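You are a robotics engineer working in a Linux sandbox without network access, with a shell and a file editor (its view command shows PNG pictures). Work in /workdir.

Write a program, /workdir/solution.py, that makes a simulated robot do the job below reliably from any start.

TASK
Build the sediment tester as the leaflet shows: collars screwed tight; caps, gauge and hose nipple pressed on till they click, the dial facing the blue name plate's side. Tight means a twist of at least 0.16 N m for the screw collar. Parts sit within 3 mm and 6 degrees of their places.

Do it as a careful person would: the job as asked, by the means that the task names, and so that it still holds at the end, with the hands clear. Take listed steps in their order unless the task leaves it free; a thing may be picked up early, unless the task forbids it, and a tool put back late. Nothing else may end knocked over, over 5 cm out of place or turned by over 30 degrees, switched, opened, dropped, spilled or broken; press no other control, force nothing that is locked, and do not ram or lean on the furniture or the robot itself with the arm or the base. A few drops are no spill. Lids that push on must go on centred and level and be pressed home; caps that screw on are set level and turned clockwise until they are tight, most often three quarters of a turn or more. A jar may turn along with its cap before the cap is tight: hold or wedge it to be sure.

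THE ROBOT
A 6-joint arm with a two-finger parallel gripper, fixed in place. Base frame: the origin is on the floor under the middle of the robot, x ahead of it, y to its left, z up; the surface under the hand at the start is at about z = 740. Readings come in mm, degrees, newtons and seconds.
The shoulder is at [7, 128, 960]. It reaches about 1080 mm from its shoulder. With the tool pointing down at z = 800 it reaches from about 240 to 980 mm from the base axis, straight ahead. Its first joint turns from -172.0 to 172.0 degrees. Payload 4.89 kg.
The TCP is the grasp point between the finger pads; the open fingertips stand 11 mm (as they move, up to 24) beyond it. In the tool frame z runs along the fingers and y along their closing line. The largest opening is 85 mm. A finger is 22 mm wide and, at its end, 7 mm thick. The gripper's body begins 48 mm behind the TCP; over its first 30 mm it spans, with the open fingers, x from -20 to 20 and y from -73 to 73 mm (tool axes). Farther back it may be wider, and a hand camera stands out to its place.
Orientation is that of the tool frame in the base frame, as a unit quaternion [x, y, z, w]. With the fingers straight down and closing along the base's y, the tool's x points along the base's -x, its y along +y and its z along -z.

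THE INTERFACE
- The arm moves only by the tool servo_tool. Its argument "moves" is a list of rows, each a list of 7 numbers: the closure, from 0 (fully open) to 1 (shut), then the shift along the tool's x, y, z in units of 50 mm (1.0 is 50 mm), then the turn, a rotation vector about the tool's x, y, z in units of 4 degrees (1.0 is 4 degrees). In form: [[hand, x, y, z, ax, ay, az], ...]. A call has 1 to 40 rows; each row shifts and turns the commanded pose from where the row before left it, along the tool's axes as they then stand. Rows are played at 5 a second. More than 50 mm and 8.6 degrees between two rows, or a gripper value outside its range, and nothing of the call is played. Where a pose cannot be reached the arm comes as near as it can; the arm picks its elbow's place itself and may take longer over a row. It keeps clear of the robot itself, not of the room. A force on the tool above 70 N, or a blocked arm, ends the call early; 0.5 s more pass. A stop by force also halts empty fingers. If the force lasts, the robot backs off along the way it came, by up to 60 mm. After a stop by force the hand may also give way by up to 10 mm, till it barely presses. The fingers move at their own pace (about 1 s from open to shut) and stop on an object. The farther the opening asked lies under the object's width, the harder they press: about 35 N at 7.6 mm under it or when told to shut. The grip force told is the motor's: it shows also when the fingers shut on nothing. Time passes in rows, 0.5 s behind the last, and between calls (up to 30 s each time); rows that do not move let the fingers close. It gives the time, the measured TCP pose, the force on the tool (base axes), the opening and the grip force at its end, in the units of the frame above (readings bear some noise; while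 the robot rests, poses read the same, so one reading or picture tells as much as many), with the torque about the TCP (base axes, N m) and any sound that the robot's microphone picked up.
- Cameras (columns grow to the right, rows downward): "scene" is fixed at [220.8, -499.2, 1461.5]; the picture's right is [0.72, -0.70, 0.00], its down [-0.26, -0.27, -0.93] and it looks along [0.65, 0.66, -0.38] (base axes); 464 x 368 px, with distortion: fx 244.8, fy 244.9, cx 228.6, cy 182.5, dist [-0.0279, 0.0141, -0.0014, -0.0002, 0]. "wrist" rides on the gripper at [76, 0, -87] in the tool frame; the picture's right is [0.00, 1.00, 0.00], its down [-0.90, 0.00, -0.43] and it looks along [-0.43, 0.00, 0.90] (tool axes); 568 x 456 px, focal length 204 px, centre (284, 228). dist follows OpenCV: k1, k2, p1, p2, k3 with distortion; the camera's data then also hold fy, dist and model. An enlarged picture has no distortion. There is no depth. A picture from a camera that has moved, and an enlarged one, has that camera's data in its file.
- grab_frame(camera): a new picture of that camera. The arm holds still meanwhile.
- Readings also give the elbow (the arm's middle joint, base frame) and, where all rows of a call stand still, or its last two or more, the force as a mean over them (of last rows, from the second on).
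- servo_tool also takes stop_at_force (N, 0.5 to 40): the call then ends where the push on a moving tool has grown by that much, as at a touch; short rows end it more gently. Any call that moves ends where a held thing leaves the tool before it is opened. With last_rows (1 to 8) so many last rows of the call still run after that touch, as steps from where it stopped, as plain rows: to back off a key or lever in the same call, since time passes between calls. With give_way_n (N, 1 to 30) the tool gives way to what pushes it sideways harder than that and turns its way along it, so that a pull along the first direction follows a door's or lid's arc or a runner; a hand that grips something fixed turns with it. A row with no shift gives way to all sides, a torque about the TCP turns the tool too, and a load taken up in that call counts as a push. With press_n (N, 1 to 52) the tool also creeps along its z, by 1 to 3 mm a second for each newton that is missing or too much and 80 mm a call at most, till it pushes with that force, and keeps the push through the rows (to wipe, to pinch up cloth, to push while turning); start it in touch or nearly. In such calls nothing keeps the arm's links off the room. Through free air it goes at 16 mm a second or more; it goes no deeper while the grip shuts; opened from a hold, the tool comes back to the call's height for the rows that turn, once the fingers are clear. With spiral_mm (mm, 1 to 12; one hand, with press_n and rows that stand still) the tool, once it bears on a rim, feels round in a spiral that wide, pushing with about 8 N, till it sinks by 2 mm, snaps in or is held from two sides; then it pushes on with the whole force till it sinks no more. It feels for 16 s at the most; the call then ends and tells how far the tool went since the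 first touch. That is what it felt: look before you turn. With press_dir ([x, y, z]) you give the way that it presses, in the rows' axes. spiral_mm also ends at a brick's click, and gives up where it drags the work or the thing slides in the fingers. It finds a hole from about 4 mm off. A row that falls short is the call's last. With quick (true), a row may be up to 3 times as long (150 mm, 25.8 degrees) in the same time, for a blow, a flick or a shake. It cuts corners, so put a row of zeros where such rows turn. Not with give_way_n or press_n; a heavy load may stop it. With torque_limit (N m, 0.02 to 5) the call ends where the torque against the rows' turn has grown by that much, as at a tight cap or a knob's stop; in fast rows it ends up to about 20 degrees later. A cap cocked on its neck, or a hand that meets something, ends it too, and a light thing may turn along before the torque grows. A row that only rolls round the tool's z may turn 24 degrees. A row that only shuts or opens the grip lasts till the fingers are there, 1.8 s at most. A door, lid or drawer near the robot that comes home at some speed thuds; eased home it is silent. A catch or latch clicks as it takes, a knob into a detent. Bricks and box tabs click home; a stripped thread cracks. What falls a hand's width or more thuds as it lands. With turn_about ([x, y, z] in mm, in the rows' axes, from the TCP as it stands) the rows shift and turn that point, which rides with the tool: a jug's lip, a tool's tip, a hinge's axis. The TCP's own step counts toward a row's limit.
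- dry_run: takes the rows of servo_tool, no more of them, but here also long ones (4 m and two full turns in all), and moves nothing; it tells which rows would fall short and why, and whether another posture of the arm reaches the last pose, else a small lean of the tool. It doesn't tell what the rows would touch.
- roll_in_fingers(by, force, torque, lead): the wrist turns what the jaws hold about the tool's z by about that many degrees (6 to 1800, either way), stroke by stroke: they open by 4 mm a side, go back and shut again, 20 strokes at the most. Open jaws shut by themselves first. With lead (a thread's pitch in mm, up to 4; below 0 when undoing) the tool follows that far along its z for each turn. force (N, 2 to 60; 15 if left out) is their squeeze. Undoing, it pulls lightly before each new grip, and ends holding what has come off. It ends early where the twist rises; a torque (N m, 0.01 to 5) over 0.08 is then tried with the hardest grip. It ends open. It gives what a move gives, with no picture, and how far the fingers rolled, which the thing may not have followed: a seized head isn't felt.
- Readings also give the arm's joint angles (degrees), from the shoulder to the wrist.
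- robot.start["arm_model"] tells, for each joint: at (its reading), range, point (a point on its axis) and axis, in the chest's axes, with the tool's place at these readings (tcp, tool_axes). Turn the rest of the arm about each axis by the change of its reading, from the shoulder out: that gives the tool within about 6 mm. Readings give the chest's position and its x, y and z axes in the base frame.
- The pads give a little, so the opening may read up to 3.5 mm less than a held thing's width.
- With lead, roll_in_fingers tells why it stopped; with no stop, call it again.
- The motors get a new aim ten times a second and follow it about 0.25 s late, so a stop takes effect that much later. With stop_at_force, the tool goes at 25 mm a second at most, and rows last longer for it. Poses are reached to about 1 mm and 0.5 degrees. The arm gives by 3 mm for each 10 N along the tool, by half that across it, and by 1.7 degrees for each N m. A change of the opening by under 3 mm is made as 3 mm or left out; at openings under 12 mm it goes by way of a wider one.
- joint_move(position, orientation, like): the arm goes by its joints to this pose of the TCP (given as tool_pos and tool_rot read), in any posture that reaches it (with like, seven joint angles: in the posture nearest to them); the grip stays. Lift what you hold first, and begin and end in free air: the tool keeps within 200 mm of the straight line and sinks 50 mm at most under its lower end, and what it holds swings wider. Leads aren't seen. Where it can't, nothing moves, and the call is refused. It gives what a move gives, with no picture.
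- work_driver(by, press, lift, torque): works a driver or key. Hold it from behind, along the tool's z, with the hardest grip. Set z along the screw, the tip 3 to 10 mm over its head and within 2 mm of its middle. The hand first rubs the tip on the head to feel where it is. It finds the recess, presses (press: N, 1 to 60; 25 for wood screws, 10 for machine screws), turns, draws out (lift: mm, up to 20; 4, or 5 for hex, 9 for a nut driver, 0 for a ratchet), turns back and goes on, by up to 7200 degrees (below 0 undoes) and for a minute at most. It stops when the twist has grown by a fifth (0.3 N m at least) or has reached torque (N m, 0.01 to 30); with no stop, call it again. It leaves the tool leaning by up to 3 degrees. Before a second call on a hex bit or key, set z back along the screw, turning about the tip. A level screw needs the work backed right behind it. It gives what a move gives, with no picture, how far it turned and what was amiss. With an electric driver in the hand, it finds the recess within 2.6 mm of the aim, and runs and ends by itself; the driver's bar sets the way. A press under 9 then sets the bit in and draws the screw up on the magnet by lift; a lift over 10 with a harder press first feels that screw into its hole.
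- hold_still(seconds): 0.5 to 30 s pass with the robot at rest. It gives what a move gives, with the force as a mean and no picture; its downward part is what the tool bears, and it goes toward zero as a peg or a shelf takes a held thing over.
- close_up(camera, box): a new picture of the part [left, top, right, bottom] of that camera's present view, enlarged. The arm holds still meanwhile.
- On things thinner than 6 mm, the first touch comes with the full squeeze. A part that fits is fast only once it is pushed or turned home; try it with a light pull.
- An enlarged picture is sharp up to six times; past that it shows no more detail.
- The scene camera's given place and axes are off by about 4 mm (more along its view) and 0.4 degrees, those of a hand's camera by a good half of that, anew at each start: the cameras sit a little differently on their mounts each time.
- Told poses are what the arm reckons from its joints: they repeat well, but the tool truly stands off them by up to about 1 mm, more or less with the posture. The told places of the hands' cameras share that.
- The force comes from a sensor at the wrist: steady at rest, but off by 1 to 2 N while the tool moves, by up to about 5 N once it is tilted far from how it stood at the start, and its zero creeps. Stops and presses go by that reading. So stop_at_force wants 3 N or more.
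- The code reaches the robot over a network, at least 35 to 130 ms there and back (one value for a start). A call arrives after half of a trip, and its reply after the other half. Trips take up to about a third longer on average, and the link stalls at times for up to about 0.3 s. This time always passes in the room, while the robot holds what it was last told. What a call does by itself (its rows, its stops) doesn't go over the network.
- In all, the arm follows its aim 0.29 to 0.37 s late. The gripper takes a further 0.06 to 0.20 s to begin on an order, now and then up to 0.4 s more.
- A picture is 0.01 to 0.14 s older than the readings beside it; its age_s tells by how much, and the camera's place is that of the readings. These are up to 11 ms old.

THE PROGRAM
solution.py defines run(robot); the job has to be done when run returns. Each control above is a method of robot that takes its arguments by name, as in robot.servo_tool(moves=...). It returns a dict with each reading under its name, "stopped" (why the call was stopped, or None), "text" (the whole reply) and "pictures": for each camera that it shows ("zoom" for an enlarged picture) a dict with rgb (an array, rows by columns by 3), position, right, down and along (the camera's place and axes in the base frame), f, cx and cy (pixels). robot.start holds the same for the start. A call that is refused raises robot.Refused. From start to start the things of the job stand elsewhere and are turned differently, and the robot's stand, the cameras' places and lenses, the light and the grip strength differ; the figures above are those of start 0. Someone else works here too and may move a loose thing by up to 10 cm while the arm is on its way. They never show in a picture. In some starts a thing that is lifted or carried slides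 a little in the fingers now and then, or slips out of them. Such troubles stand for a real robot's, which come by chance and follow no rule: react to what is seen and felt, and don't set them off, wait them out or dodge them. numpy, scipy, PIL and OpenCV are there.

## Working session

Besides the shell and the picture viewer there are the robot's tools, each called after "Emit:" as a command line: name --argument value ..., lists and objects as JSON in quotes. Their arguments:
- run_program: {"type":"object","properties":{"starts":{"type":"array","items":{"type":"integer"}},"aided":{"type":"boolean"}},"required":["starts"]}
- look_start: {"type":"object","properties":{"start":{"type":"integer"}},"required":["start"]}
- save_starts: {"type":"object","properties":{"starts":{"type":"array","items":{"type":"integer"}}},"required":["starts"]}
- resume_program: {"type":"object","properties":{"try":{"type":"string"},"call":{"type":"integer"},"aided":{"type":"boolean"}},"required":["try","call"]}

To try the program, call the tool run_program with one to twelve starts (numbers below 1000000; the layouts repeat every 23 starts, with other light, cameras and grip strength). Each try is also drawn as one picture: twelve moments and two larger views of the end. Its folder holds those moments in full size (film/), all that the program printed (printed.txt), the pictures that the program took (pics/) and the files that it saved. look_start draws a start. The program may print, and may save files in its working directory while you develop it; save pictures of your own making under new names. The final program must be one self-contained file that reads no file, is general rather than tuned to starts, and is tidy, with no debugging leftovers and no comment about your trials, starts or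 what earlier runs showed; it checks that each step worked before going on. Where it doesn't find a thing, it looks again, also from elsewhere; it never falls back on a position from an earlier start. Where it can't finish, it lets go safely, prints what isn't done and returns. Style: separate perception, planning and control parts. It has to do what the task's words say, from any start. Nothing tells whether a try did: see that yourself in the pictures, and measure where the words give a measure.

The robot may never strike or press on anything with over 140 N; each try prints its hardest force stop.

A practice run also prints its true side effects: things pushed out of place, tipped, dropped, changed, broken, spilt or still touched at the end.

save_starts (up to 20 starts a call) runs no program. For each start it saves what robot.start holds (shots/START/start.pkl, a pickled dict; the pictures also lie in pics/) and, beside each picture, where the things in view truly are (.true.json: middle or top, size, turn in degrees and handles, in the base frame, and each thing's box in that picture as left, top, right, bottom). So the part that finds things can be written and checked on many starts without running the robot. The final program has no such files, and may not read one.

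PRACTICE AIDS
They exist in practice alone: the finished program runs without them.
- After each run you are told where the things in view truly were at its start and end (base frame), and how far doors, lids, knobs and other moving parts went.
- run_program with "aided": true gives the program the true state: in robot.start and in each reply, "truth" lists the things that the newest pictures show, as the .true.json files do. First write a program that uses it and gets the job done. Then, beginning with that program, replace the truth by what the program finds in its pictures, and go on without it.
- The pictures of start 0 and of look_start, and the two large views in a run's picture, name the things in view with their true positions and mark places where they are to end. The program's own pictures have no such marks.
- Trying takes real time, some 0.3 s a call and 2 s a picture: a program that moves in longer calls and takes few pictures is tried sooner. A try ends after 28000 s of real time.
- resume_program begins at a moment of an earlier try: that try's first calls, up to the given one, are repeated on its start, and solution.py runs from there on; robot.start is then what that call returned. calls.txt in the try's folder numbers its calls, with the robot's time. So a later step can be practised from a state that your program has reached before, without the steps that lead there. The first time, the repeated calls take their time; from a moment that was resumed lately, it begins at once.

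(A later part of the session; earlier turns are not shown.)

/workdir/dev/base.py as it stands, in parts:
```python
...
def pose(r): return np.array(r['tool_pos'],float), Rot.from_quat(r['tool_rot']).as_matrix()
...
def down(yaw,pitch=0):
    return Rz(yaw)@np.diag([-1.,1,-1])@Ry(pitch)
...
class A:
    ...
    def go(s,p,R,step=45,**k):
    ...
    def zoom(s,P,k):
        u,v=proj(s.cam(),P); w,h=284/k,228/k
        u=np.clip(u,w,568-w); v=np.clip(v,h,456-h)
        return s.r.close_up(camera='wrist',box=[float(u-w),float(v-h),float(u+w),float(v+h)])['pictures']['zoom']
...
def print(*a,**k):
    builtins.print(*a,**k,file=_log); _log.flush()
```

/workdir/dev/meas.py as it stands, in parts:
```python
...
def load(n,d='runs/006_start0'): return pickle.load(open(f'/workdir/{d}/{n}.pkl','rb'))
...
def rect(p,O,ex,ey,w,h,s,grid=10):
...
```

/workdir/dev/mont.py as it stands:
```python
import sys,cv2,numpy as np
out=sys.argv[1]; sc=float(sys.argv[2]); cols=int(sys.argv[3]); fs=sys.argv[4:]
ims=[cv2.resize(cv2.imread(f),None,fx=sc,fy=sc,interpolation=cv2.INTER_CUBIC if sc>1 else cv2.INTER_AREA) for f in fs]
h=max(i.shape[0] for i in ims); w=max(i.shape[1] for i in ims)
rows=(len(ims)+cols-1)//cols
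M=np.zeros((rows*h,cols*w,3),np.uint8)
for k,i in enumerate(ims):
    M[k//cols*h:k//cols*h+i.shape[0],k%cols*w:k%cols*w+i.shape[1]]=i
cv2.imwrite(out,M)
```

```bash
cd /workdir; d=$(ls -d runs/* | tail -1); cut -c1-170 $d/log.txt; cd $d; python3 /workdir/dev/mont.py /tmp/m.png 0.9 3 h0.png h1.png h2.png h3.png palm.png pad.png
```

```text
go 3.1 [560.2, -149.9, 1150.6] F [-0.2, -0.4, 0.5] T [0.04, 0.01, -0.01] w 85.2 0.1 None []
go 6.5 [560.3, -149.9, 1150.5] F [0.8, -0.3, 0.5] T [0.03, 0.16, -0.01] w 85.2 0.1 None []
grip 0.340 8.4 [560.3, -150.0, 1150.5] F [0.8, -0.2, 0.1] T [0.03, 0.15, 0.0] w 56.4 0.0 None ['mean force: [0.72, -0.18, 0.39]']
go 11.5 [560.2, -149.9, 1150.5] F [0.5, 0.1, -0.6] T [-0.02, 0.09, -0.02] w 56.4 0.0 None []
precision
go 14.2 [558.4, -1.1, 800.0] F [0.2, 0.0, 0.3] T [-0.01, 0.05, 0.02] w 56.4 0.0 None []
[0.001, 1.0, 0.0, -0.004]
go 15.1 [559.6, 0.3, 799.2] F [0.7, -0.2, 0.0] T [0.02, 0.11, 0.0] w 56.4 0.1 None []
[0.001, 1.0, -0.003, 0.0]
go 16.1 [560.0, -0.4, 800.2] F [0.7, 0.4, 0.4] T [-0.08, 0.11, 0.01] w 56.4 0.0 None []
[-0.003, 1.0, 0.001, 0.003]
go 17.1 [560.5, -0.6, 800.5] F [-0.2, 0.0, 0.5] T [-0.02, -0.03, -0.01] w 56.4 0.0 None []
[0.0, 1.0, 0.0, -0.002]
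[0.3, 0, 0] 18.0 [560.3, -0.4, 800.4] F [-0.2, 0.1, 0.7] T [-0.03, -0.03, -0.01] w 56.4 0.0 None []
[0.3, 0, 0] 19.0 [561.3, 0.5, 800.6] F [-0.4, 0.1, 0.1] T [-0.02, -0.04, 0.0] w 56.4 0.0 None []
[0, 0.5, 0] 20.0 [561.3, 0.5, 800.6] F [-0.1, 0.1, 0.3] T [-0.02, 0.0, 0.0] w 56.4 0.2 None []
[0, 0, -1] 20.9 [561.4, 0.3, 799.3] F [0.1, 0.0, 0.2] T [-0.01, 0.04, 0.0] w 56.4 0.3 None []
[0, 0, -2] 21.9 [561.3, 0.4, 797.4] F [-0.5, 0.5, 0.4] T [-0.08, -0.03, -0.01] w 56.4 0.1 None []
[0, 0, -5] 22.9 [561.1, 0.5, 792.3] F [0.4, -0.7, 0.6] T [0.08, 0.08, 0.02] w 56.4 0.2 None []
[0, 0, -10] 23.8 [561.2, 0.4, 782.2] F [0.8, -0.7, 0.6] T [0.08, 0.15, 0.01] w 56.4 0.1 None []
hold 25.4 [561.3, 0.4, 782.3] F [0.7, -0.6, 0.3] T [0.08, 0.13, -0.01] w 56.4 0.1 None ['mean force: [0.68, -0.67, 0.41]']
go 26.4 [559.8, 0.3, 774.9] F [-0.3, -0.1, 0.2] T [0.0, -0.02, -0.01] w 56.4 0.1 None []
grip 0.000 28.1 [559.7, 0.3, 774.9] F [0.7, -0.5, 0.1] T [0.06, 0.09, 0.0] w 85.2 0.0 None ['mean force: [0.47, -0.27, 0.0]']
go 32.5 [560.0, 0.3, 751.1] F [0.1, 0.5, 1.0] T [-0.06, 0.04, 0.01] w 85.2 0.1 stopped in row 19: the force on the tool changed by as much as was asked; the commanded pos
touch 85 33.5 [560.0, 0.3, 751.2] F [0.1, 0.2, 0.6] T [-0.05, 0.01, 0.02] w 85.2 0.6 None ['mean force: [0.14, 0.11, 0.71]']
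go 34.5 [559.4, 0.4, 775.0] F [0.3, -0.1, -0.1] T [-0.01, 0.05, -0.02] w 85.2 0.0 None []
grip 0.247 36.1 [559.5, 0.5, 775.1] F [0.2, 0.2, -0.1] T [-0.05, 0.06, -0.01] w 64.5 0.0 None ['mean force: [0.12, -0.17, 0.01]']
go 39.7 [559.8, -0.0, 758.1] F [0.3, 0.1, 0.8] T [-0.05, 0.06, -0.01] w 64.5 0.2 stopped in row 15: the force on the tool changed by as much as was asked; the commanded p
touch 64 40.8 [559.8, -0.0, 758.1] F [0.0, -0.1, 0.5] T [-0.03, 0.02, -0.02] w 64.5 0.2 None ['mean force: [0.1, -0.02, 0.54]']
go 41.7 [559.1, 0.2, 774.4] F [0.2, -0.3, -0.4] T [0.02, 0.04, -0.01] w 64.5 0.1 None []
grip 0.341 43.3 [559.1, 0.2, 774.5] F [-0.1, -0.1, -0.4] T [0.01, 0.0, -0.01] w 56.4 0.0 None ['mean force: [0.18, 0.06, -0.42]']
go 46.4 [560.2, -0.3, 760.0] F [1.0, 0.0, 0.6] T [-0.01, 0.17, 0.01] w 56.4 0.0 stopped in row 12: the force on the tool changed by as much as was asked; the commanded po
touch 56 47.5 [560.2, -0.3, 760.0] F [0.9, 0.0, 0.4] T [0.0, 0.16, -0.01] w 56.4 0.0 None ['mean force: [0.79, 0.02, 0.33]']
go 48.4 [559.5, 0.3, 774.6] F [0.2, -0.7, 0.0] T [0.09, 0.06, -0.02] w 56.4 0.1 None []
grip 0.506 49.8 [559.6, 0.1, 774.7] F [0.7, 0.0, 0.1] T [0.01, 0.11, -0.02] w 42.3 0.0 None ['mean force: [0.74, -0.19, -0.26]']
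go 52.6 [559.7, 0.1, 762.4] F [0.7, -0.4, 0.8] T [0.07, 0.07, -0.01] w 42.3 0.3 stopped in row 11: the force on the tool changed by as much as was asked; the commanded po
touch 42 53.7 [559.7, 0.1, 762.4] F [1.0, -0.4, 0.4] T [0.07, 0.12, -0.01] w 42.3 0.0 None ['mean force: [0.82, -0.25, 0.62]']
go 54.7 [559.5, 0.0, 775.1] F [0.1, -0.2, -0.3] T [0.02, 0.02, -0.01] w 42.3 0.1 None []
grip 0.624 56.0 [559.5, 0.0, 775.2] F [0.1, -0.4, -0.6] T [0.04, 0.03, -0.01] w 32.4 0.1 None ['mean force: [0.34, -0.37, -0.44]']
go 58.9 [559.6, 0.1, 763.6] F [0.5, 0.6, 0.7] T [-0.11, 0.06, 0.02] w 32.4 0.4 stopped in row 11: the force on the tool changed by as much as was asked; the commanded pos
touch 32 60.0 [559.6, 0.1, 763.6] F [0.1, 0.0, 0.0] T [-0.01, 0.03, 0.01] w 32.4 0.1 None ['mean force: [0.32, 0.37, 0.43]']
go 61.0 [559.5, 0.2, 775.2] F [0.5, -0.5, -0.1] T [0.07, 0.09, 0.02] w 32.4 0.0 None []
grip 0.788 62.5 [560.3, -0.6, 775.0] F [-0.4, -0.2, -0.3] T [0.02, -0.04, 0.02] w 18.3 0.0 None ['mean force: [-0.15, -0.17, -0.12]']
go 65.2 [561.1, -0.0, 764.5] F [-0.3, 0.1, 0.4] T [0.01, -0.06, 0.01] w 18.3 0.0 stopped in row 10: the force on the tool changed by as much as was asked; the commanded p
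touch 18 66.2 [561.1, -0.0, 764.5] F [-0.7, 0.0, 0.2] T [0.02, -0.1, 0.0] w 18.3 0.1 None ['mean force: [-0.32, -0.12, 0.22]']
go 67.2 [559.3, 0.1, 774.7] F [-0.1, -0.3, -0.1] T [0.03, 0.0, -0.01] w 18.3 0.0 None []
grip 1.000 68.8 [559.3, 0.1, 774.7] F [-0.5, -0.1, -0.4] T [0.0, -0.04, -0.02] w 0.0 24.6 None ['mean force: [-0.17, -0.25, -0.24]']
go 71.3 [559.4, 0.3, 764.3] F [0.4, -0.4, 1.2] T [0.05, 0.07, 0.02] w 0.0 24.9 stopped in row 10: the force on the tool changed by as much as was asked; the commanded pos
touch 0 72.4 [559.4, 0.3, 764.3] F [0.0, -0.2, 0.8] T [0.01, 0.02, 0.02] w 0.0 25.1 None ['mean force: [0.26, -0.34, 0.94]']
go 74.0 [559.8, 0.7, 899.3] F [0.3, -0.7, -0.4] T [0.07, 0.07, -0.01] w 0.0 25.5 None []
grip 0.294 75.9 [559.8, 0.6, 899.5] F [0.4, -0.9, -0.5] T [0.1, 0.07, -0.02] w 60.0 0.1 None ['mean force: [0.28, -0.62, -0.45]']
go 78.3 [869.1, 109.3, 899.7] F [0.6, -0.9, -0.6] T [0.12, 0.09, -0.01] w 60.0 0.1 None []
go 79.7 [869.3, 107.9, 805.8] F [0.2, 0.2, -0.3] T [-0.05, 0.05, 0.01] w 60.0 0.0 None []
go 84.8 [869.4, 108.1, 787.3] F [0.0, 0.3, 0.3] T [-0.06, 0.04, 0.01] w 60.0 0.0 stopped in row 23: the force on the tool changed by as much as was asked; the commanded p
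palm 85.8 [869.4, 108.1, 787.4] F [0.1, 0.3, 0.3] T [-0.05, 0.04, 0.01] w 60.0 0.1 None ['mean force: [0.07, 0.27, 0.26]']
go 87.4 [869.1, 108.7, 899.8] F [0.9, 0.0, 0.0] T [-0.01, 0.15, -0.01] w 60.0 0.0 None []
grip 0.412 88.7 [869.2, 108.7, 899.4] F [0.7, -0.3, -0.2] T [0.05, 0.12, 0.0] w 50.1 0.0 None ['mean force: [0.99, -0.36, -0.24]']
go 92.1 [391.0, 399.2, 850.3] F [0.6, 0.3, -1.2] T [-0.04, 0.09, 0.02] w 50.1 0.1 None []
go 93.3 [390.8, 400.1, 790.3] F [0.1, 0.1, -0.1] T [-0.02, 0.03, 0.01] w 50.1 0.1 None []
go 94.2 [390.8, 400.1, 790.0] F [0.7, 0.0, 0.6] T [-0.02, 0.12, 0.0] w 50.1 0.0 None []
grip 0.529 95.8 [391.1, 400.5, 790.0] F [-0.2, 0.1, -0.5] T [-0.03, -0.03, 0.01] w 39.9 0.1 None ['mean force: [-0.02, -0.04, -0.23]']
grip 0.588 97.2 [391.1, 400.5, 790.0] F [-0.1, -0.1, -0.2] T [0.0, -0.02, 0.01] w 34.8 0.0 None ['mean force: [-0.25, -0.02, -0.42]']
grip 0.629 98.3 [391.1, 400.5, 790.0] F [0.1, 0.0, -0.3] T [-0.01, 0.02, 0.01] w 32.1 0.0 None ['mean force: [-0.2, 0.02, -0.43]']
go 99.3 [391.2, 399.0, 829.9] F [0.4, 0.0, -0.6] T [-0.02, 0.07, -0.02] w 32.1 0.0 None []
```

View /tmp/m.png

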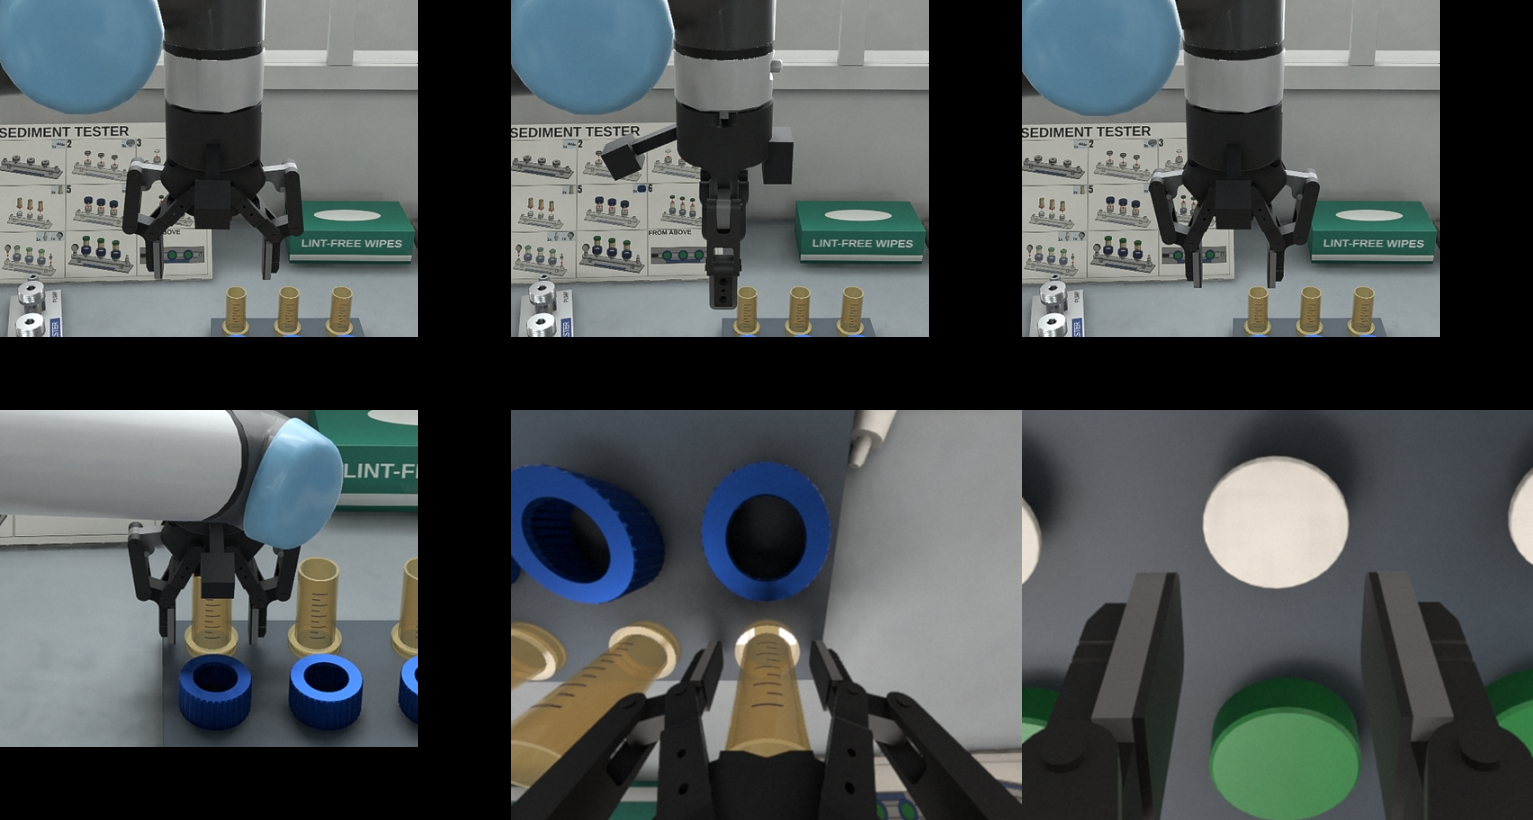

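```bash
cd /workdir; cat dev/base.py - > solution.py <<'EOF'
def run(robot):
    a=A(robot)
    T=np.array([600,200,900.]); R=down(20)
    a.go(T,R); print(a.last['text'])
    def st(rows,tag,**k):
        p0,R0=pose(a.last)
        a.last=robot.servo_tool(moves=[[0,*(R.T@np.array(d,float)/50),0,0,0] for d in rows],**k)
        p1,R1=pose(a.last)
        print(tag,np.round(p1-T,1),np.round(Rot.from_matrix(R1@R.T).as_rotvec(degrees=True),1))
    for i in range(3): st([[0,0,0]],'zero')
    for i in range(8): st([[.2,0,0]],'+x.2')
    for i in range(8): st([[-.2,0,0]],'-x.2')
    for i in range(6): st([[0,.3,0]],'+y.3')
    for i in range(6): st([[0,-.3,0]],'-y.3')
    for i in range(4): st([[0,0,-3]],'-z3')
    st([[0,0,12]],'+z12')
    for i in range(3): st([[20,0,0]],'+x20'); st([[-20,0,0]],'-x20')
    for i in range(3): st([[0,0,10],[0,0,-5],[0,0,-5],[0,0,0]],'updown')
    for i in range(3): st([[0,0,0]]*5,'zero5')
    for i in range(3): st([[0,0,-1]]*5,'-z5 sf',stop_at_force=5)
EOF
```

```text
(no output)
```

Emit:
run_program --starts '[3]'

```text
start 3: the program ran to its end; ended at 56 s after 52 calls; force stops 0; side effects: none; picture: runs/008_start3/film.png
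truly, at the start (base frame, mm): tester manifold middle [732.0, 296.0, 780.0], turned -109.0 degrees; pad support middle [421.0, 741.0, 752.0], turned -179.0 degrees; cotton pad middle [377.0, 561.0, 771.0], turned -45.0 degrees; filter funnel middle [924.0, 217.0, 797.0], turned -45.0 degrees; pad support middle [527.0, 615.0, 758.0], turned -45.0 degrees; cotton pad middle [425.0, 513.0, 771.0], turned -45.0 degrees; filter funnel middle [984.0, 157.0, 797.0], turned -45.0 degrees; pad support middle [575.0, 567.0, 758.0], turned -45.0 degrees; cotton pad middle [473.0, 465.0, 771.0], turned -45.0 degrees; filter funnel middle [1044.0, 97.0, 797.0], turned -45.0 degrees; screw collar middle [873.0, 166.0, 774.0], turned -45.0 degrees; dust cap middle [428.0, 612.0, 766.0], turned -45.0 degrees; screw collar middle [933.0, 106.0, 774.0], turned -45.0 degrees; dust cap middle [476.0, 564.0, 766.0], turned -45.0 degrees; screw collar middle [993.0, 46.0, 774.0], turned -45.0 degrees; dust cap middle [524.0, 516.0, 766.0], turned -45.0 degrees
truly, at the end (base frame, mm): tester manifold middle [732.0, 296.0, 780.0], turned -109.0 degrees; filter funnel middle [924.0, 217.0, 797.0], turned -45.0 degrees; filter funnel middle [984.0, 157.0, 797.0], turned -45.0 degrees; pad support middle [575.0, 567.0, 758.0], turned -45.0 degrees; cotton pad middle [473.0, 465.0, 771.0], turned -45.0 degrees; filter funnel middle [1044.0, 97.0, 797.0], turned -45.0 degrees; screw collar middle [873.0, 166.0, 774.0], turned -45.0 degrees; dust cap middle [428.0, 612.0, 766.0], turned -45.0 degrees; screw collar middle [933.0, 106.0, 774.0], turned -45.0 degrees; dust cap middle [476.0, 564.0, 766.0], turned -45.0 degrees; screw collar middle [993.0, 46.0, 774.0], turned -45.0 degrees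; dust cap middle [524.0, 516.0, 766.0], turned -45.0 degrees; vacuum gauge middle [725.0, 68.0, 749.0], turned -104.0 degrees; hose nipple middle [874.0, -38.0, 749.0], turned -99.0 degrees; funnel board middle [933.0, 106.0, 750.0], turned -45.0 degrees; pad board middle [476.0, 564.0, 755.0], turned -45.0 degrees
```

```bash
cd /workdir; d=$(ls -d runs/* | tail -1); cut -c1-170 $d/log.txt; grep -m1 -o "stopped in row.*" runs/007_start0/log.txt
```

```text
go 2.0 [600.1, 199.4, 899.9] F [-0.3, 0.6, -0.3] T [-0.1, -0.04, 0.0] w 85.0 0.0 None []
t: 2.0
tool_pos: [600.1, 199.4, 899.9]
tool_rot: [-0.174, 0.985, 0.0, 0.001]
wrist_force: [-0.3, 0.6, -0.3]
wrist_torque: [-0.1, -0.04, 0.0]
grip_width: 85.0
finger_force: 0.0
joint angles: [6.8, 18.6, 0.0, 105.7, 124.4, 90.0, -13.2]
elbow: [193.9, 23.0, 1362.9]
joints allow a turn about the tool's z of: [180.0, -160.0]
chest position: [-0.1, -0.1, 960.1]
chest axes: [[1.0, -0.0001, 0.0], [0.0001, 1.0, 0.0], [0.0, 0.0, 1.0]]
zero [ 0.1 -0.5 -0.1] [ 0.  -0.1  0. ]
zero [ 0.1 -0.5 -0.1] [ 0.  -0.1  0. ]
zero [ 0.1 -0.5 -0.1] [ 0.  -0.1  0. ]
+x.2 [ 0.1 -0.5 -0.1] [ 0.  -0.1  0. ]
+x.2 [ 0.1 -0.5 -0.1] [ 0.  -0.1  0. ]
+x.2 [ 0.1 -0.5 -0.1] [ 0.  -0.1  0. ]
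+x.2 [ 0.8  0.  -0.2] [ 0.  -0.1  0. ]
+x.2 [ 0.9 -0.1 -0.1] [ 0.  -0.1  0. ]
+x.2 [ 0.9 -0.1 -0.1] [ 0.  -0.1  0. ]
+x.2 [ 0.9 -0.1 -0.1] [ 0.  -0.1  0. ]
+x.2 [ 1.7 -0.5  0. ] [ 0.  -0.1  0. ]
-x.2 [ 1.7 -0.5  0. ] [ 0.  -0.1  0. ]
-x.2 [ 0.7 -0.1 -0.1] [ 0.  -0.1  0. ]
-x.2 [ 0.8 -0.2 -0.1] [ 0.  -0.1  0. ]
-x.2 [ 0.7 -0.2 -0.1] [ 0.  -0.1  0. ]
-x.2 [ 0.8 -0.2 -0.1] [ 0.  -0.1  0. ]
-x.2 [ 0.7 -0.2 -0.1] [ 0.  -0.1  0. ]
-x.2 [-0.3  0.2 -0.1] [ 0.  -0.1  0. ]
-x.2 [-0.3  0.2 -0.1] [ 0.  -0.1  0. ]
+y.3 [-0.3  0.2 -0.1] [ 0.  -0.1  0. ]
+y.3 [-0.3  0.2 -0.1] [ 0.  -0.1  0. ]
+y.3 [-0.3  0.2 -0.1] [ 0.  -0.1  0. ]
+y.3 [ 0.2  1.3 -0.1] [ 0.  -0.1  0. ]
+y.3 [ 0.2  1.2 -0.1] [ 0.  -0.1  0. ]
+y.3 [-0.5  1.6  0.2] [ 0.  -0.1  0. ]
-y.3 [-0.5  1.5  0.2] [ 0.  -0.1  0. ]
-y.3 [-0.5  1.5  0.2] [ 0.  -0.1  0. ]
-y.3 [0.4 0.9 0. ] [ 0.  -0.1  0. ]
-y.3 [-0.3  0.4  0. ] [ 0.  -0.1  0. ]
-y.3 [-0.3  0.4  0. ] [ 0.  -0.1  0. ]
-y.3 [-0.3  0.4  0. ] [ 0.  -0.1  0. ]
-z3 [ 0.   0.2 -3.1] [ 0.  -0.1  0. ]
-z3 [ 0.   0.3 -6.5] [ 0.  -0.1  0. ]
-z3 [ 0.1  0.2 -9.3] [ 0.  -0.1  0. ]
-z3 [ -0.1   0.1 -11.8] [ 0.  -0.1  0. ]
+z12 [-0.2  0.3 -0.1] [ 0.  -0.1  0. ]
+x20 [19.5  0.2  0.2] [0. 0. 0.]
-x20 [ 0.1 -0.3  0.1] [ 0.  -0.1  0. ]
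+x20 [19.7 -0.7  0. ] [0. 0. 0.]
-x20 [ 0.1 -0.3 -0.1] [ 0.  -0.1  0. ]
+x20 [19.8 -0.3 -0.2] [0. 0. 0.]
-x20 [-0.1 -0.2  0.2] [ 0.  -0.1  0. ]
updown [-0.2 -0.2  0.2] [ 0.  -0.1  0. ]
updown [-0.1 -0.2  0.2] [ 0.  -0.1  0. ]
updown [ 0.  -0.2  0.1] [ 0.  -0.1  0. ]
zero5 [ 0.  -0.2  0.1] [ 0.  -0.1  0. ]
zero5 [ 0.  -0.2  0.1] [ 0.  -0.1  0. ]
zero5 [ 0.  -0.2  0.1] [ 0.  -0.1  0. ]
-z5 sf [ 0.4 -0.1 -4.7] [ 0.  -0.1  0. ]
-z5 sf [ 0.1  0.  -9.7] [ 0.  -0.1  0. ]
-z5 sf [  0.4  -0.1 -14.8] [ 0.  -0.1  0. ]
stopped in row 19: the force on the tool changed by as much as was asked; the commanded pose now lies on the row's line, as far along as the tool got ["stopped in row 19: the force on the tool changed by as much as was asked; the commanded pose now lies on the row's line, as far along as the tool got"]
```

```bash
cd /workdir; cat dev/base.py - > solution.py <<'EOF'
def run(robot):
    a=A(robot)
    T=np.array([600,200,900.]); R=down(20)
    a.go(T,R)
    c=np.zeros(3); last=[np.zeros(3)]
    def st(d,tag,n=1,**k):
        c[:]+=d
        a.last=robot.servo_tool(moves=[[0,*(R.T@np.array(d,float)/50/n),0,0,0]]*n,**k)
        p1,R1=pose(a.last)
        if np.linalg.norm(p1-T-last[0])>.25:
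            print(tag,np.round(c,1),np.round(p1-T,1),'err',np.round(p1-T-c,1),'jump',np.round(p1-T-last[0],1)); last[0]=p1-T
    for i in range(50): st([.1,0,0],'x')
    for i in range(50): st([0,.1,0],'y')
    for i in range(30): st([0,0,-.1],'z')
    for i in range(14): st([0,0,-2.3],'Z')
    for i in range(8): st([0,0,-1.3],'P',stop_at_force=5)
EOF
```

```text
(no output)
```

Emit:
run_program --starts '[3]'

```text
start 3: the program ran to its end; ended at 143 s after 153 calls; force stops 0; side effects: none; picture: runs/009_start3/film.png
truly, at the start (base frame, mm): tester manifold middle [732.0, 296.0, 780.0], turned -109.0 degrees; pad support middle [421.0, 741.0, 752.0], turned -179.0 degrees; cotton pad middle [377.0, 561.0, 771.0], turned -45.0 degrees; filter funnel middle [924.0, 217.0, 797.0], turned -45.0 degrees; pad support middle [527.0, 615.0, 758.0], turned -45.0 degrees; cotton pad middle [425.0, 513.0, 771.0], turned -45.0 degrees; filter funnel middle [984.0, 157.0, 797.0], turned -45.0 degrees; pad support middle [575.0, 567.0, 758.0], turned -45.0 degrees; cotton pad middle [473.0, 465.0, 771.0], turned -45.0 degrees; filter funnel middle [1044.0, 97.0, 797.0], turned -45.0 degrees; screw collar middle [873.0, 166.0, 774.0], turned -45.0 degrees; dust cap middle [428.0, 612.0, 766.0], turned -45.0 degrees; screw collar middle [933.0, 106.0, 774.0], turned -45.0 degrees; dust cap middle [476.0, 564.0, 766.0], turned -45.0 degrees; screw collar middle [993.0, 46.0, 774.0], turned -45.0 degrees; dust cap middle [524.0, 516.0, 766.0], turned -45.0 degrees
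truly, at the end (base frame, mm): tester manifold middle [732.0, 296.0, 780.0], turned -109.0 degrees; filter funnel middle [924.0, 217.0, 797.0], turned -45.0 degrees; filter funnel middle [984.0, 157.0, 797.0], turned -45.0 degrees; pad support middle [575.0, 567.0, 758.0], turned -45.0 degrees; filter funnel middle [1044.0, 97.0, 797.0], turned -45.0 degrees; screw collar middle [873.0, 166.0, 774.0], turned -45.0 degrees; dust cap middle [428.0, 612.0, 766.0], turned -45.0 degrees; screw collar middle [933.0, 106.0, 774.0], turned -45.0 degrees; dust cap middle [476.0, 564.0, 766.0], turned -45.0 degrees; screw collar middle [993.0, 46.0, 774.0], turned -45.0 degrees; dust cap middle [524.0, 516.0, 766.0], turned -45.0 degrees; vacuum gauge middle [725.0, 68.0, 749.0], turned -104.0 degrees; hose nipple middle [874.0, -38.0, 749.0], turned -99.0 degrees; funnel board middle [933.0, 106.0, 750.0], turned -45.0 degrees; pad board middle [476.0, 564.0, 755.0], turned -45.0 degrees; spirit dropper middle [634.0, 193.0, 465.0], turned -45.0 degrees
```

```bash
cd /workdir; d=$(ls -d runs/* | tail -1); cut -c1-170 $d/log.txt
```

```text
go 2.0 [600.1, 199.4, 899.9] F [-0.3, 0.6, -0.3] T [-0.1, -0.04, 0.0] w 85.0 0.0 None []
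x [0.1 0.  0. ] [ 0.1 -0.5 -0.1] err [ 0.  -0.5 -0.1] jump [ 0.1 -0.5 -0.1]
x [0.4 0.  0. ] [ 0.1  0.2 -0.2] err [-0.3  0.2 -0.2] jump [ 0.   0.7 -0.1]
x [1. 0. 0.] [ 0.9 -0.1  0.1] err [-0.1 -0.1  0.1] jump [ 0.8 -0.3  0.3]
x [1.4 0.  0. ] [ 1.3  0.8 -0.2] err [-0.1  0.8 -0.2] jump [ 0.4  0.9 -0.3]
x [1.5 0.  0. ] [ 1.2  0.5 -0.1] err [-0.3  0.5 -0.1] jump [-0.1 -0.3  0.1]
x [2.4 0.  0. ] [ 2.3  0.9 -0.1] err [-0.1  0.9 -0.1] jump [1.1 0.4 0. ]
x [3.5 0.  0. ] [3.6 1.3 0. ] err [0.1 1.3 0. ] jump [1.3 0.4 0.1]
x [4.7 0.  0. ] [4.6 1.8 0.1] err [-0.1  1.8  0.1] jump [1.  0.5 0.1]
y [5.  0.8 0. ] [4.2 2.4 0.2] err [-0.8  1.6  0.2] jump [-0.4  0.6  0.1]
y [5.  1.9 0. ] [3.8 3.8 0.4] err [-1.2  1.9  0.4] jump [-0.4  1.4  0.2]
y [5.  2.9 0. ] [3.5 4.7 0.3] err [-1.5  1.8  0.3] jump [-0.3  0.9 -0.1]
y [5. 4. 0.] [3.  5.6 0.2] err [-2.   1.6  0.2] jump [-0.5  0.9 -0.1]
y [5. 5. 0.] [3.6 6.6 0.2] err [-1.4  1.6  0.2] jump [0.6 1.  0. ]
z [ 5.   5.  -0.4] [ 3.5  6.4 -0.6] err [-1.5  1.4 -0.2] jump [-0.1 -0.2 -0.8]
z [ 5.   5.  -1.4] [ 3.3  6.6 -1.6] err [-1.7  1.6 -0.2] jump [-0.2  0.2 -1. ]
z [ 5.   5.  -2.4] [ 3.4  6.3 -2.7] err [-1.6  1.3 -0.3] jump [ 0.1 -0.3 -1.1]
Z [ 5.   5.  -5.3] [ 3.7  6.4 -5.5] err [-1.3  1.4 -0.2] jump [ 0.3  0.1 -2.8]
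Z [ 5.   5.  -7.6] [ 3.3  6.5 -7.5] err [-1.7  1.5  0.1] jump [-0.4  0.1 -2. ]
Z [ 5.   5.  -9.9] [ 3.4  6.4 -9.4] err [-1.6  1.4  0.5] jump [ 0.1 -0.1 -1.9]
Z [  5.    5.  -12.2] [  3.3   6.4 -12.3] err [-1.7  1.4 -0.1] jump [-0.1  0.  -2.9]
Z [  5.    5.  -14.5] [  3.2   6.6 -14. ] err [-1.8  1.6  0.5] jump [-0.1  0.2 -1.7]
Z [  5.    5.  -16.8] [  3.1   6.5 -16.8] err [-1.9  1.5  0. ] jump [-0.1 -0.1 -2.8]
Z [  5.    5.  -19.1] [  3.2   6.6 -19. ] err [-1.8  1.6  0.1] jump [ 0.1  0.1 -2.2]
Z [  5.    5.  -21.4] [  3.1   6.7 -20.9] err [-1.9  1.7  0.5] jump [-0.1  0.1 -1.9]
Z [  5.    5.  -23.7] [  3.2   6.7 -23.7] err [-1.8  1.7 -0. ] jump [ 0.1  0.  -2.8]
Z [  5.   5. -26.] [  3.1   6.5 -26.1] err [-1.9  1.5 -0.1] jump [-0.1 -0.2 -2.4]
Z [  5.    5.  -28.3] [  3.5   6.8 -27.9] err [-1.5  1.8  0.4] jump [ 0.4  0.3 -1.8]
Z [  5.    5.  -30.6] [  3.3   6.8 -30.2] err [-1.7  1.8  0.4] jump [-0.2  0.  -2.3]
Z [  5.    5.  -32.9] [  3.    5.7 -33.2] err [-2.   0.7 -0.3] jump [-0.3 -1.1 -3. ]
Z [  5.    5.  -35.2] [  3.3   6.7 -34.9] err [-1.7  1.7  0.3] jump [ 0.3  1.  -1.7]
P [  5.    5.  -36.5] [  3.3   6.5 -36. ] err [-1.7  1.5  0.5] jump [ 0.  -0.2 -1.1]
P [  5.    5.  -37.8] [  3.    6.5 -37.6] err [-2.   1.5  0.2] jump [-0.3  0.  -1.6]
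P [  5.    5.  -39.1] [  3.2   6.6 -38.7] err [-1.8  1.6  0.4] jump [ 0.2  0.1 -1.1]
P [  5.    5.  -40.4] [  2.9   6.7 -40.1] err [-2.1  1.7  0.3] jump [-0.3  0.1 -1.4]
P [  5.    5.  -41.7] [  3.    6.8 -42.1] err [-2.   1.8 -0.4] jump [ 0.1  0.1 -2. ]
P [  5.   5. -43.] [  3.2   6.7 -43.1] err [-1.8  1.7 -0.1] jump [ 0.2 -0.1 -1. ]
P [  5.    5.  -44.3] [  3.    6.7 -44.1] err [-2.   1.7  0.2] jump [-0.2  0.  -1. ]
P [  5.    5.  -45.6] [  2.9   6.8 -45.3] err [-2.1  1.8  0.3] jump [-0.1  0.1 -1.2]
```

```bash
cd /workdir; cat dev/base.py - > solution.py <<'EOF'
def run(robot):
    a=A(robot)
    T=np.array([600,200,900.]); R=down(20)
    a.go(T,R)
    def st(rows,tag,**k):
        a.last=robot.servo_tool(moves=[[0,*(np.array(d[:3],float)/50),*(np.array(d[3:],float)/4)] for d in rows],**k)
        p1,R1=pose(a.last)
        return '%s %s'%(np.round(R.T@(p1-T),1).tolist(),np.round(Rot.from_matrix(R.T@R1).as_rotvec(degrees=True),1).tolist() if tag else '')
    print('tilt trick',*[st([[0,0,0,0,2,0],[0,0,-10,0,0,0],[0,0,0,0,-2,0],[0,0,10,0,0,0]],0) for i in range(10)])
    print('rx',*[st([[0,0,0,.2,0,0]],1) for i in range(8)])
    print('back',st([[0,0,0,-1.6,0,0]],1))
    print('rz',*[st([[0,0,0,0,0,.2]],1) for i in range(8)])
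    print('back',st([[0,0,0,0,0,-1.6]],1))
    print('int x',*[st([[1,0,0,0,0,0]],0) for i in range(8)])
    print('int y',*[st([[0,1,0,0,0,0]],0) for i in range(8)])
    print('5.3/-5 x',*[st([[5.3,0,0,0,0,0],[-5,0,0,0,0,0]],0) for i in range(10)])
    print('z2 +.3x',*[st([[.3,0,2,0,0,0]],0) for i in range(10)])
    print('press',*[st([[.3,0,0,0,0,0]],0,give_way_n=20) for i in range(10)])
    print('about',*[st([[.3,0,0,0,0,0]],0,turn_about=[0,0,20]) for i in range(10)])
    for i in range(5):
        p,_=pose(a.last); q=p+R@[.3,0,0]
        a.last=robot.joint_move(position=q.tolist(),orientation=Rot.from_matrix(R).as_quat().tolist()); print('jm',np.round(R.T@(pose(a.last)[0]-q),1),a.last['t'])
EOF
```

```text
(no output)
```

Emit:
run_program --starts '[3]'

```text
start 3: the program ran to its end; ended at 93 s after 90 calls; force stops 0; side effects: none; picture: runs/010_start3/film.png
truly, at the start (base frame, mm): tester manifold middle [732.0, 296.0, 780.0], turned -109.0 degrees; pad support middle [421.0, 741.0, 752.0], turned -179.0 degrees; cotton pad middle [377.0, 561.0, 771.0], turned -45.0 degrees; filter funnel middle [924.0, 217.0, 797.0], turned -45.0 degrees; pad support middle [527.0, 615.0, 758.0], turned -45.0 degrees; cotton pad middle [425.0, 513.0, 771.0], turned -45.0 degrees; filter funnel middle [984.0, 157.0, 797.0], turned -45.0 degrees; pad support middle [575.0, 567.0, 758.0], turned -45.0 degrees; cotton pad middle [473.0, 465.0, 771.0], turned -45.0 degrees; filter funnel middle [1044.0, 97.0, 797.0], turned -45.0 degrees; screw collar middle [873.0, 166.0, 774.0], turned -45.0 degrees; dust cap middle [428.0, 612.0, 766.0], turned -45.0 degrees; screw collar middle [933.0, 106.0, 774.0], turned -45.0 degrees; dust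 cap middle [476.0, 564.0, 766.0], turned -45.0 degrees; screw collar middle [993.0, 46.0, 774.0], turned -45.0 degrees; dust cap middle [524.0, 516.0, 766.0], turned -45.0 degrees
truly, at the end (base frame, mm): tester manifold middle [732.0, 296.0, 780.0], turned -109.0 degrees; filter funnel middle [924.0, 217.0, 797.0], turned -45.0 degrees; filter funnel middle [984.0, 157.0, 797.0], turned -45.0 degrees; pad support middle [575.0, 567.0, 758.0], turned -45.0 degrees; cotton pad middle [473.0, 465.0, 771.0], turned -45.0 degrees; filter funnel middle [1044.0, 97.0, 797.0], turned -45.0 degrees; screw collar middle [873.0, 166.0, 774.0], turned -45.0 degrees; dust cap middle [428.0, 612.0, 766.0], turned -45.0 degrees; screw collar middle [933.0, 106.0, 774.0], turned -45.0 degrees; dust cap middle [476.0, 564.0, 766.0], turned -45.0 degrees; screw collar middle [993.0, 46.0, 774.0], turned -45.0 degrees; dust cap middle [524.0, 516.0, 766.0], turned -45.0 degrees; vacuum gauge middle [725.0, 68.0, 749.0], turned -104.0 degrees; hose nipple middle [874.0, -38.0, 749.0], turned -99.0 degrees; funnel board middle [933.0, 106.0, 750.0], turned -45.0 degrees; pad board middle [476.0, 564.0, 755.0], turned -45.0 degrees
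```

```bash
cd /workdir; d=$(ls -d runs/* | tail -1); cat $d/log.txt
```

```text
go 1.9 [600.1, 199.6, 900.1] F [-0.8, 0.6, -0.5] T [-0.11, -0.11, 0.0] w 85.0 0.0 None []
tilt trick [0.0, -0.3, 0.0]  [-0.4, 0.1, 0.2]  [-0.7, -0.1, 0.0]  [-0.9, -0.1, -0.1]  [-0.9, -0.1, 0.2]  [-1.4, 0.2, 0.2]  [-2.0, -0.3, -0.3]  [-2.3, -0.1, -0.1]  [-2.6, 0.3, 0.0]  [-2.6, 0.2, -0.3] 
rx [-2.6, 0.2, -0.3] [-0.0, 0.1, 0.2] [-3.5, -0.6, -0.4] [0.4, -0.2, 0.2] [-3.5, -0.6, -0.4] [0.4, -0.3, 0.2] [-3.6, -0.4, -0.5] [0.7, 0.1, 0.2] [-3.5, -0.5, -0.4] [0.7, 0.1, 0.2] [-3.5, -0.4, -0.5] [1.1, -0.3, 0.2] [-3.5, -0.2, -0.5] [1.4, 0.1, 0.2] [-3.5, -0.3, -0.5] [1.4, 0.1, 0.2]
back [-3.6, -0.4, -0.5] [-0.0, 0.1, 0.1]
rz [-3.5, -0.3, -0.4] [-0.0, 0.1, 0.2] [-3.6, -0.4, -0.5] [-0.0, 0.1, 0.2] [-3.6, -0.4, -0.5] [-0.0, 0.1, 0.7] [-3.6, -0.4, -0.5] [-0.0, 0.1, 0.7] [-3.6, -0.4, -0.5] [-0.0, 0.1, 1.2] [-3.6, -0.4, -0.5] [-0.0, 0.1, 1.2] [-3.6, -0.4, -0.5] [-0.0, 0.1, 1.2] [-3.6, -0.4, -0.6] [-0.0, 0.1, 1.7]
back [-3.3, -0.1, 0.4] [-0.0, 0.1, 0.1]
int x [-2.8, 0.5, 0.2]  [-2.0, -0.1, 0.3]  [-0.5, -0.3, 0.1]  [0.1, 0.1, 0.2]  [1.6, 0.2, 0.4]  [2.3, -0.7, 0.2]  [3.2, 0.2, 0.4]  [4.5, 0.0, 0.1] 
int y [4.6, 1.2, 0.2]  [4.6, 2.4, 0.4]  [4.6, 2.1, 0.4]  [4.6, 3.6, 0.2]  [4.7, 4.9, 0.3]  [4.3, 5.8, 0.1]  [4.9, 6.6, 0.1]  [4.8, 8.0, 0.1] 
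5.3/-5 x [5.0, 8.1, 0.0]  [5.3, 8.3, 0.0]  [5.6, 7.7, 0.3]  [6.3, 8.2, 0.1]  [6.4, 7.9, 0.1]  [6.6, 8.5, 0.2]  [6.9, 7.9, 0.4]  [7.0, 8.0, 0.3]  [7.0, 8.1, 0.4]  [7.8, 8.1, 0.6] 
z2 +.3x [7.9, 8.1, 2.4]  [7.7, 8.3, 4.1]  [8.3, 7.8, 6.3]  [8.3, 7.6, 8.2]  [9.0, 8.5, 10.0]  [9.6, 7.9, 11.8]  [9.2, 8.0, 13.7]  [9.5, 8.0, 15.8]  [11.0, 7.8, 18.0]  [10.8, 8.2, 20.0] 
press [10.8, 8.2, 20.0]  [10.8, 8.2, 20.0]  [10.8, 8.2, 20.0]  [12.1, 7.9, 19.8]  [12.1, 8.0, 19.9]  [12.1, 8.0, 19.9]  [12.1, 8.0, 19.9]  [13.5, 8.2, 20.0]  [13.5, 8.3, 20.1]  [13.5, 8.3, 20.1] 
about [13.5, 8.3, 20.1]  [14.0, 7.4, 20.1]  [14.7, 8.0, 20.0]  [14.8, 7.9, 20.0]  [14.8, 7.9, 20.0]  [14.8, 7.9, 20.0]  [15.9, 8.1, 20.0]  [15.8, 8.2, 20.1]  [15.8, 8.2, 20.1]  [16.6, 7.5, 20.2] 
jm [-0.2 -0.1  0. ] 89.0
jm [-0.3 -0.   0. ] 90.0
jm [-0.3 -0.   0. ] 90.9
jm [-0.3 -0.   0. ] 91.8
jm [-0.3 -0.   0. ] 92.8
```

```bash
cd /workdir; cat dev/base.py - > solution.py <<'EOF'
def run(robot):
    a=A(robot)
    T=np.array([600,200,900.]); R=down(20)
    a.go(T,R)
    rng=np.random.default_rng(0)
    def err(q,Q):
        p1,R1=pose(a.last)
        return '%s %s'%(np.round(p1-q,1).tolist(),np.round(Rot.from_matrix(R1@Q.T).as_rotvec(degrees=True),1).tolist())
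    for sc in (10,10,10,10,10,2,2,2,2,.7,.7,.7,.7):
        p,_=pose(a.last); d=rng.normal(size=3); q=p+d/np.linalg.norm(d)*sc; Q=Rot.from_rotvec(rng.normal(size=3)*.005).as_matrix()@R
        t=a.last['t']
        a.last=robot.joint_move(position=q.tolist(),orientation=Rot.from_matrix(Q).as_quat().tolist(),like=a.last['joint angles']); s=err(q,Q); dt=a.last['t']-t
        a.last=robot.servo_tool(moves=[[0,0,0,1.5/50,0,0,0]]*6,stop_at_force=5)
        print(sc,round(dt,1),s,'| after down',err(q+Q[:,2]*9,Q))
    print(a.last['text'])
    print(robot.dry_run(moves=[[0,-10,0,0,0,0,0]]))
EOF
```

```text
(no output)
```

Emit:
run_program --starts '[0]'

```text
start 0: the program ran to its end; ended at 40 s after 28 calls; force stops 0; side effects: sd base is still touched; picture: runs/011_start0/film.png
truly, at the start (base frame, mm): tester manifold middle [603.0, 293.0, 780.0], turned 59.0 degrees; pad support middle [361.0, 628.0, 752.0], turned 85.0 degrees; cotton pad middle [342.0, 446.0, 771.0], turned -43.0 degrees; filter funnel middle [869.0, 109.0, 797.0], turned -44.0 degrees; pad support middle [489.0, 505.0, 758.0], turned -43.0 degrees; cotton pad middle [391.0, 400.0, 771.0], turned -43.0 degrees; filter funnel middle [930.0, 49.0, 797.0], turned -44.0 degrees; pad support middle [584.0, 492.0, 752.0], turned 77.0 degrees; cotton pad middle [441.0, 353.0, 771.0], turned -43.0 degrees; filter funnel middle [991.0, -10.0, 797.0], turned -44.0 degrees; screw collar middle [819.0, 57.0, 774.0], turned -44.0 degrees; dust cap middle [391.0, 499.0, 766.0], turned -43.0 degrees; screw collar middle [880.0, -2.0, 774.0], turned -44.0 degrees; dust cap middle [440.0, 452.0, 766.0], turned -43.0 degrees; screw collar middle [941.0, -62.0, 774.0], turned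 -44.0 degrees; dust cap middle [490.0, 406.0, 766.0], turned -43.0 degrees
truly, at the end (base frame, mm): tester manifold middle [603.0, 293.0, 780.0], turned 59.0 degrees; pad support middle [361.0, 628.0, 752.0], turned 85.0 degrees; cotton pad middle [342.0, 446.0, 771.0], turned -43.0 degrees; filter funnel middle [869.0, 109.0, 797.0], turned -44.0 degrees; pad support middle [489.0, 505.0, 758.0], turned -43.0 degrees; cotton pad middle [391.0, 400.0, 771.0], turned -43.0 degrees; filter funnel middle [930.0, 49.0, 797.0], turned -44.0 degrees; pad support middle [584.0, 492.0, 752.0], turned 77.0 degrees; cotton pad middle [441.0, 353.0, 771.0], turned -43.0 degrees; filter funnel middle [991.0, -10.0, 797.0], turned -44.0 degrees; screw collar middle [819.0, 57.0, 774.0], turned -44.0 degrees; dust cap middle [391.0, 499.0, 766.0], turned -43.0 degrees; screw collar middle [880.0, -2.0, 774.0], turned -44.0 degrees; dust cap middle [440.0, 452.0, 766.0], turned -43.0 degrees; screw collar middle [941.0, -62.0, 774.0], turned -44.0 degrees; dust cap middle [490.0, 406.0, 766.0], turned -43.0 degrees
```

```bash
cd /workdir; d=$(ls -d runs/* | tail -1); cat $d/log.txt
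```

```text
go 1.9 [600.4, 199.8, 899.8] F [0.8, -0.4, -0.2] T [0.05, 0.12, -0.02] w 85.2 0.1 None []
10 1.0 [0.2, -0.3, -0.6] [-0.4, 0.1, -0.3] | after down [-0.0, -0.5, 0.2] [-0.4, 0.1, -0.3]
10 1.0 [-0.0, -0.1, 0.0] [0.0, 0.1, -0.2] | after down [0.2, 0.3, 0.0] [0.0, 0.1, -0.2]
10 0.9 [0.2, 0.2, -0.1] [-0.1, 0.1, -0.1] | after down [-0.1, 0.2, 0.3] [-0.1, 0.1, -0.1]
10 1.0 [-0.4, 0.1, -0.5] [0.1, 0.2, -0.3] | after down [-0.2, -0.1, -0.2] [0.1, 0.2, -0.3]
10 1.1 [0.0, 0.4, 0.1] [-0.1, 0.2, -0.3] | after down [-0.1, 0.1, -0.3] [-0.1, 0.1, -0.3]
2 1.0 [0.3, -0.3, 0.5] [-0.1, 0.2, 0.2] | after down [0.3, -0.5, 0.1] [-0.1, 0.2, 0.2]
2 1.0 [-0.0, 0.4, 0.1] [0.0, 0.3, -0.2] | after down [0.0, 0.2, -0.2] [0.0, 0.3, -0.2]
2 1.0 [0.3, -0.2, -0.3] [0.2, -0.2, -0.3] | after down [-0.0, -0.1, 0.2] [0.2, -0.2, -0.3]
2 1.0 [0.0, 0.3, -0.4] [0.1, -0.0, 0.1] | after down [-0.3, 0.1, 0.1] [0.1, -0.0, 0.1]
0.7 1.1 [0.2, 0.1, -0.2] [-0.1, -0.1, -0.0] | after down [-0.0, 0.4, 0.4] [-0.1, -0.1, -0.0]
0.7 1.0 [-0.2, 0.6, 0.4] [-0.2, -0.2, -0.1] | after down [-0.2, -0.1, 0.2] [-0.2, -0.2, -0.1]
0.7 1.0 [-0.0, 0.5, -0.1] [0.0, 0.2, 0.1] | after down [0.2, 0.5, 6.8] [0.2, 0.4, 0.1]
0.7 1.0 [-0.3, 0.1, -0.5] [0.2, 0.2, 0.0] | after down [-0.4, 0.1, 8.2] [0.4, 0.3, 0.0]
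t: 39.7
tool_pos: [611.9, 214.2, 795.5]
tool_rot: [-0.176, 0.984, 0.0, -0.001]
wrist_force: [1.0, -1.6, 1.0]
wrist_torque: [0.11, 0.15, 0.01]
grip_width: 85.2
finger_force: 0.3
joint angles: [8.2, 30.1, 0.0, 107.6, 137.6, 90.0, -12.2]
elbow: [270.0, 37.1, 1327.8]
joints allow a turn about the tool's z of: [180.0, -160.0]
chest position: [0.1, -0.1, 960.0]
chest axes: [[1.0, 0.0, 0.0], [0.0, 1.0, 0.0], [0.0, 0.0, 1.0]]
stopped in row 4: the force on the tool changed by as much as was asked; the commanded pose now lies on the row's line, as far along as the tool got
{'stopped': None, 'text': 'would fall short: row 1 (row 1: joint 3 at its end (1 is at the shoulder); short by 168.0 mm and 0.0 degrees; no clear posture reaches the last pose from here)', 'would fall short': 'row 1 (row 1: joint 3 at its end (1 is at the shoulder); short by 168.0 mm and 0.0 degrees; no clear posture reaches the last pose from here)', 'pictures': {}}
```

```bash
cd /workdir
cat > /tmp/a.py <<'EOF'
import sys,json,glob; sys.path.insert(0,'/workdir/dev')
from meas import *
def lp(f):
    p={k:(np.array(v) if isinstance(v,list) else v) for k,v in json.load(open(f[:-4]+'.json')).items()}; p['rgb']=cv2.imread(f)[:,:,::-1]; return p
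U=np.array([1,-1,0])/2**.5; V=np.array([1,1,0])/2**.5
out=[]
for s in (0,1,4,6,10,11):
    fs=sorted(glob.glob(f'runs/005_start{s}/pics/*zoom.png')); ps=[lp(f) for f in fs]
    O=U*220+V*720+[0,0,740]
    ims=[rect(p,O,U,V,1400,560,.55,0) for p in ps]
    us=[(p['position']@U-220+700)*.55 for p in ps]
    im=ims[1].copy(); a=int((us[0]+us[1])/2); b=int((us[1]+us[2])/2); im[:,:a]=ims[0][:,:a]; im[:,b:]=ims[2][:,b:]
    for g in range(500,1000,100): y=int((280-(g-720))*.55); cv2.line(im,(0,y),(30,y),(0,255,255)); cv2.putText(im,str(g),(32,y),0,.35,(0,255,255))
    for g in range(-400,900,200): x=int((700+g-220)*.55); cv2.line(im,(x,0),(x,10),(0,255,255)); cv2.putText(im,str(g),(x,20),0,.35,(0,255,255))
    out.append(im)
cv2.imwrite('/tmp/m.png',np.vstack([np.hstack(out[i:i+2]) for i in (0,2,4)]))
EOF
python3 /tmp/a.py; grep -rhoE '"name": "[a-z ]+", "centre": [^}]*' shots/*/pics/*.true.json | grep -vE 'pad support|cotton|collar|funnel"|dust|manifold' | head
```

```text
(no output)
```

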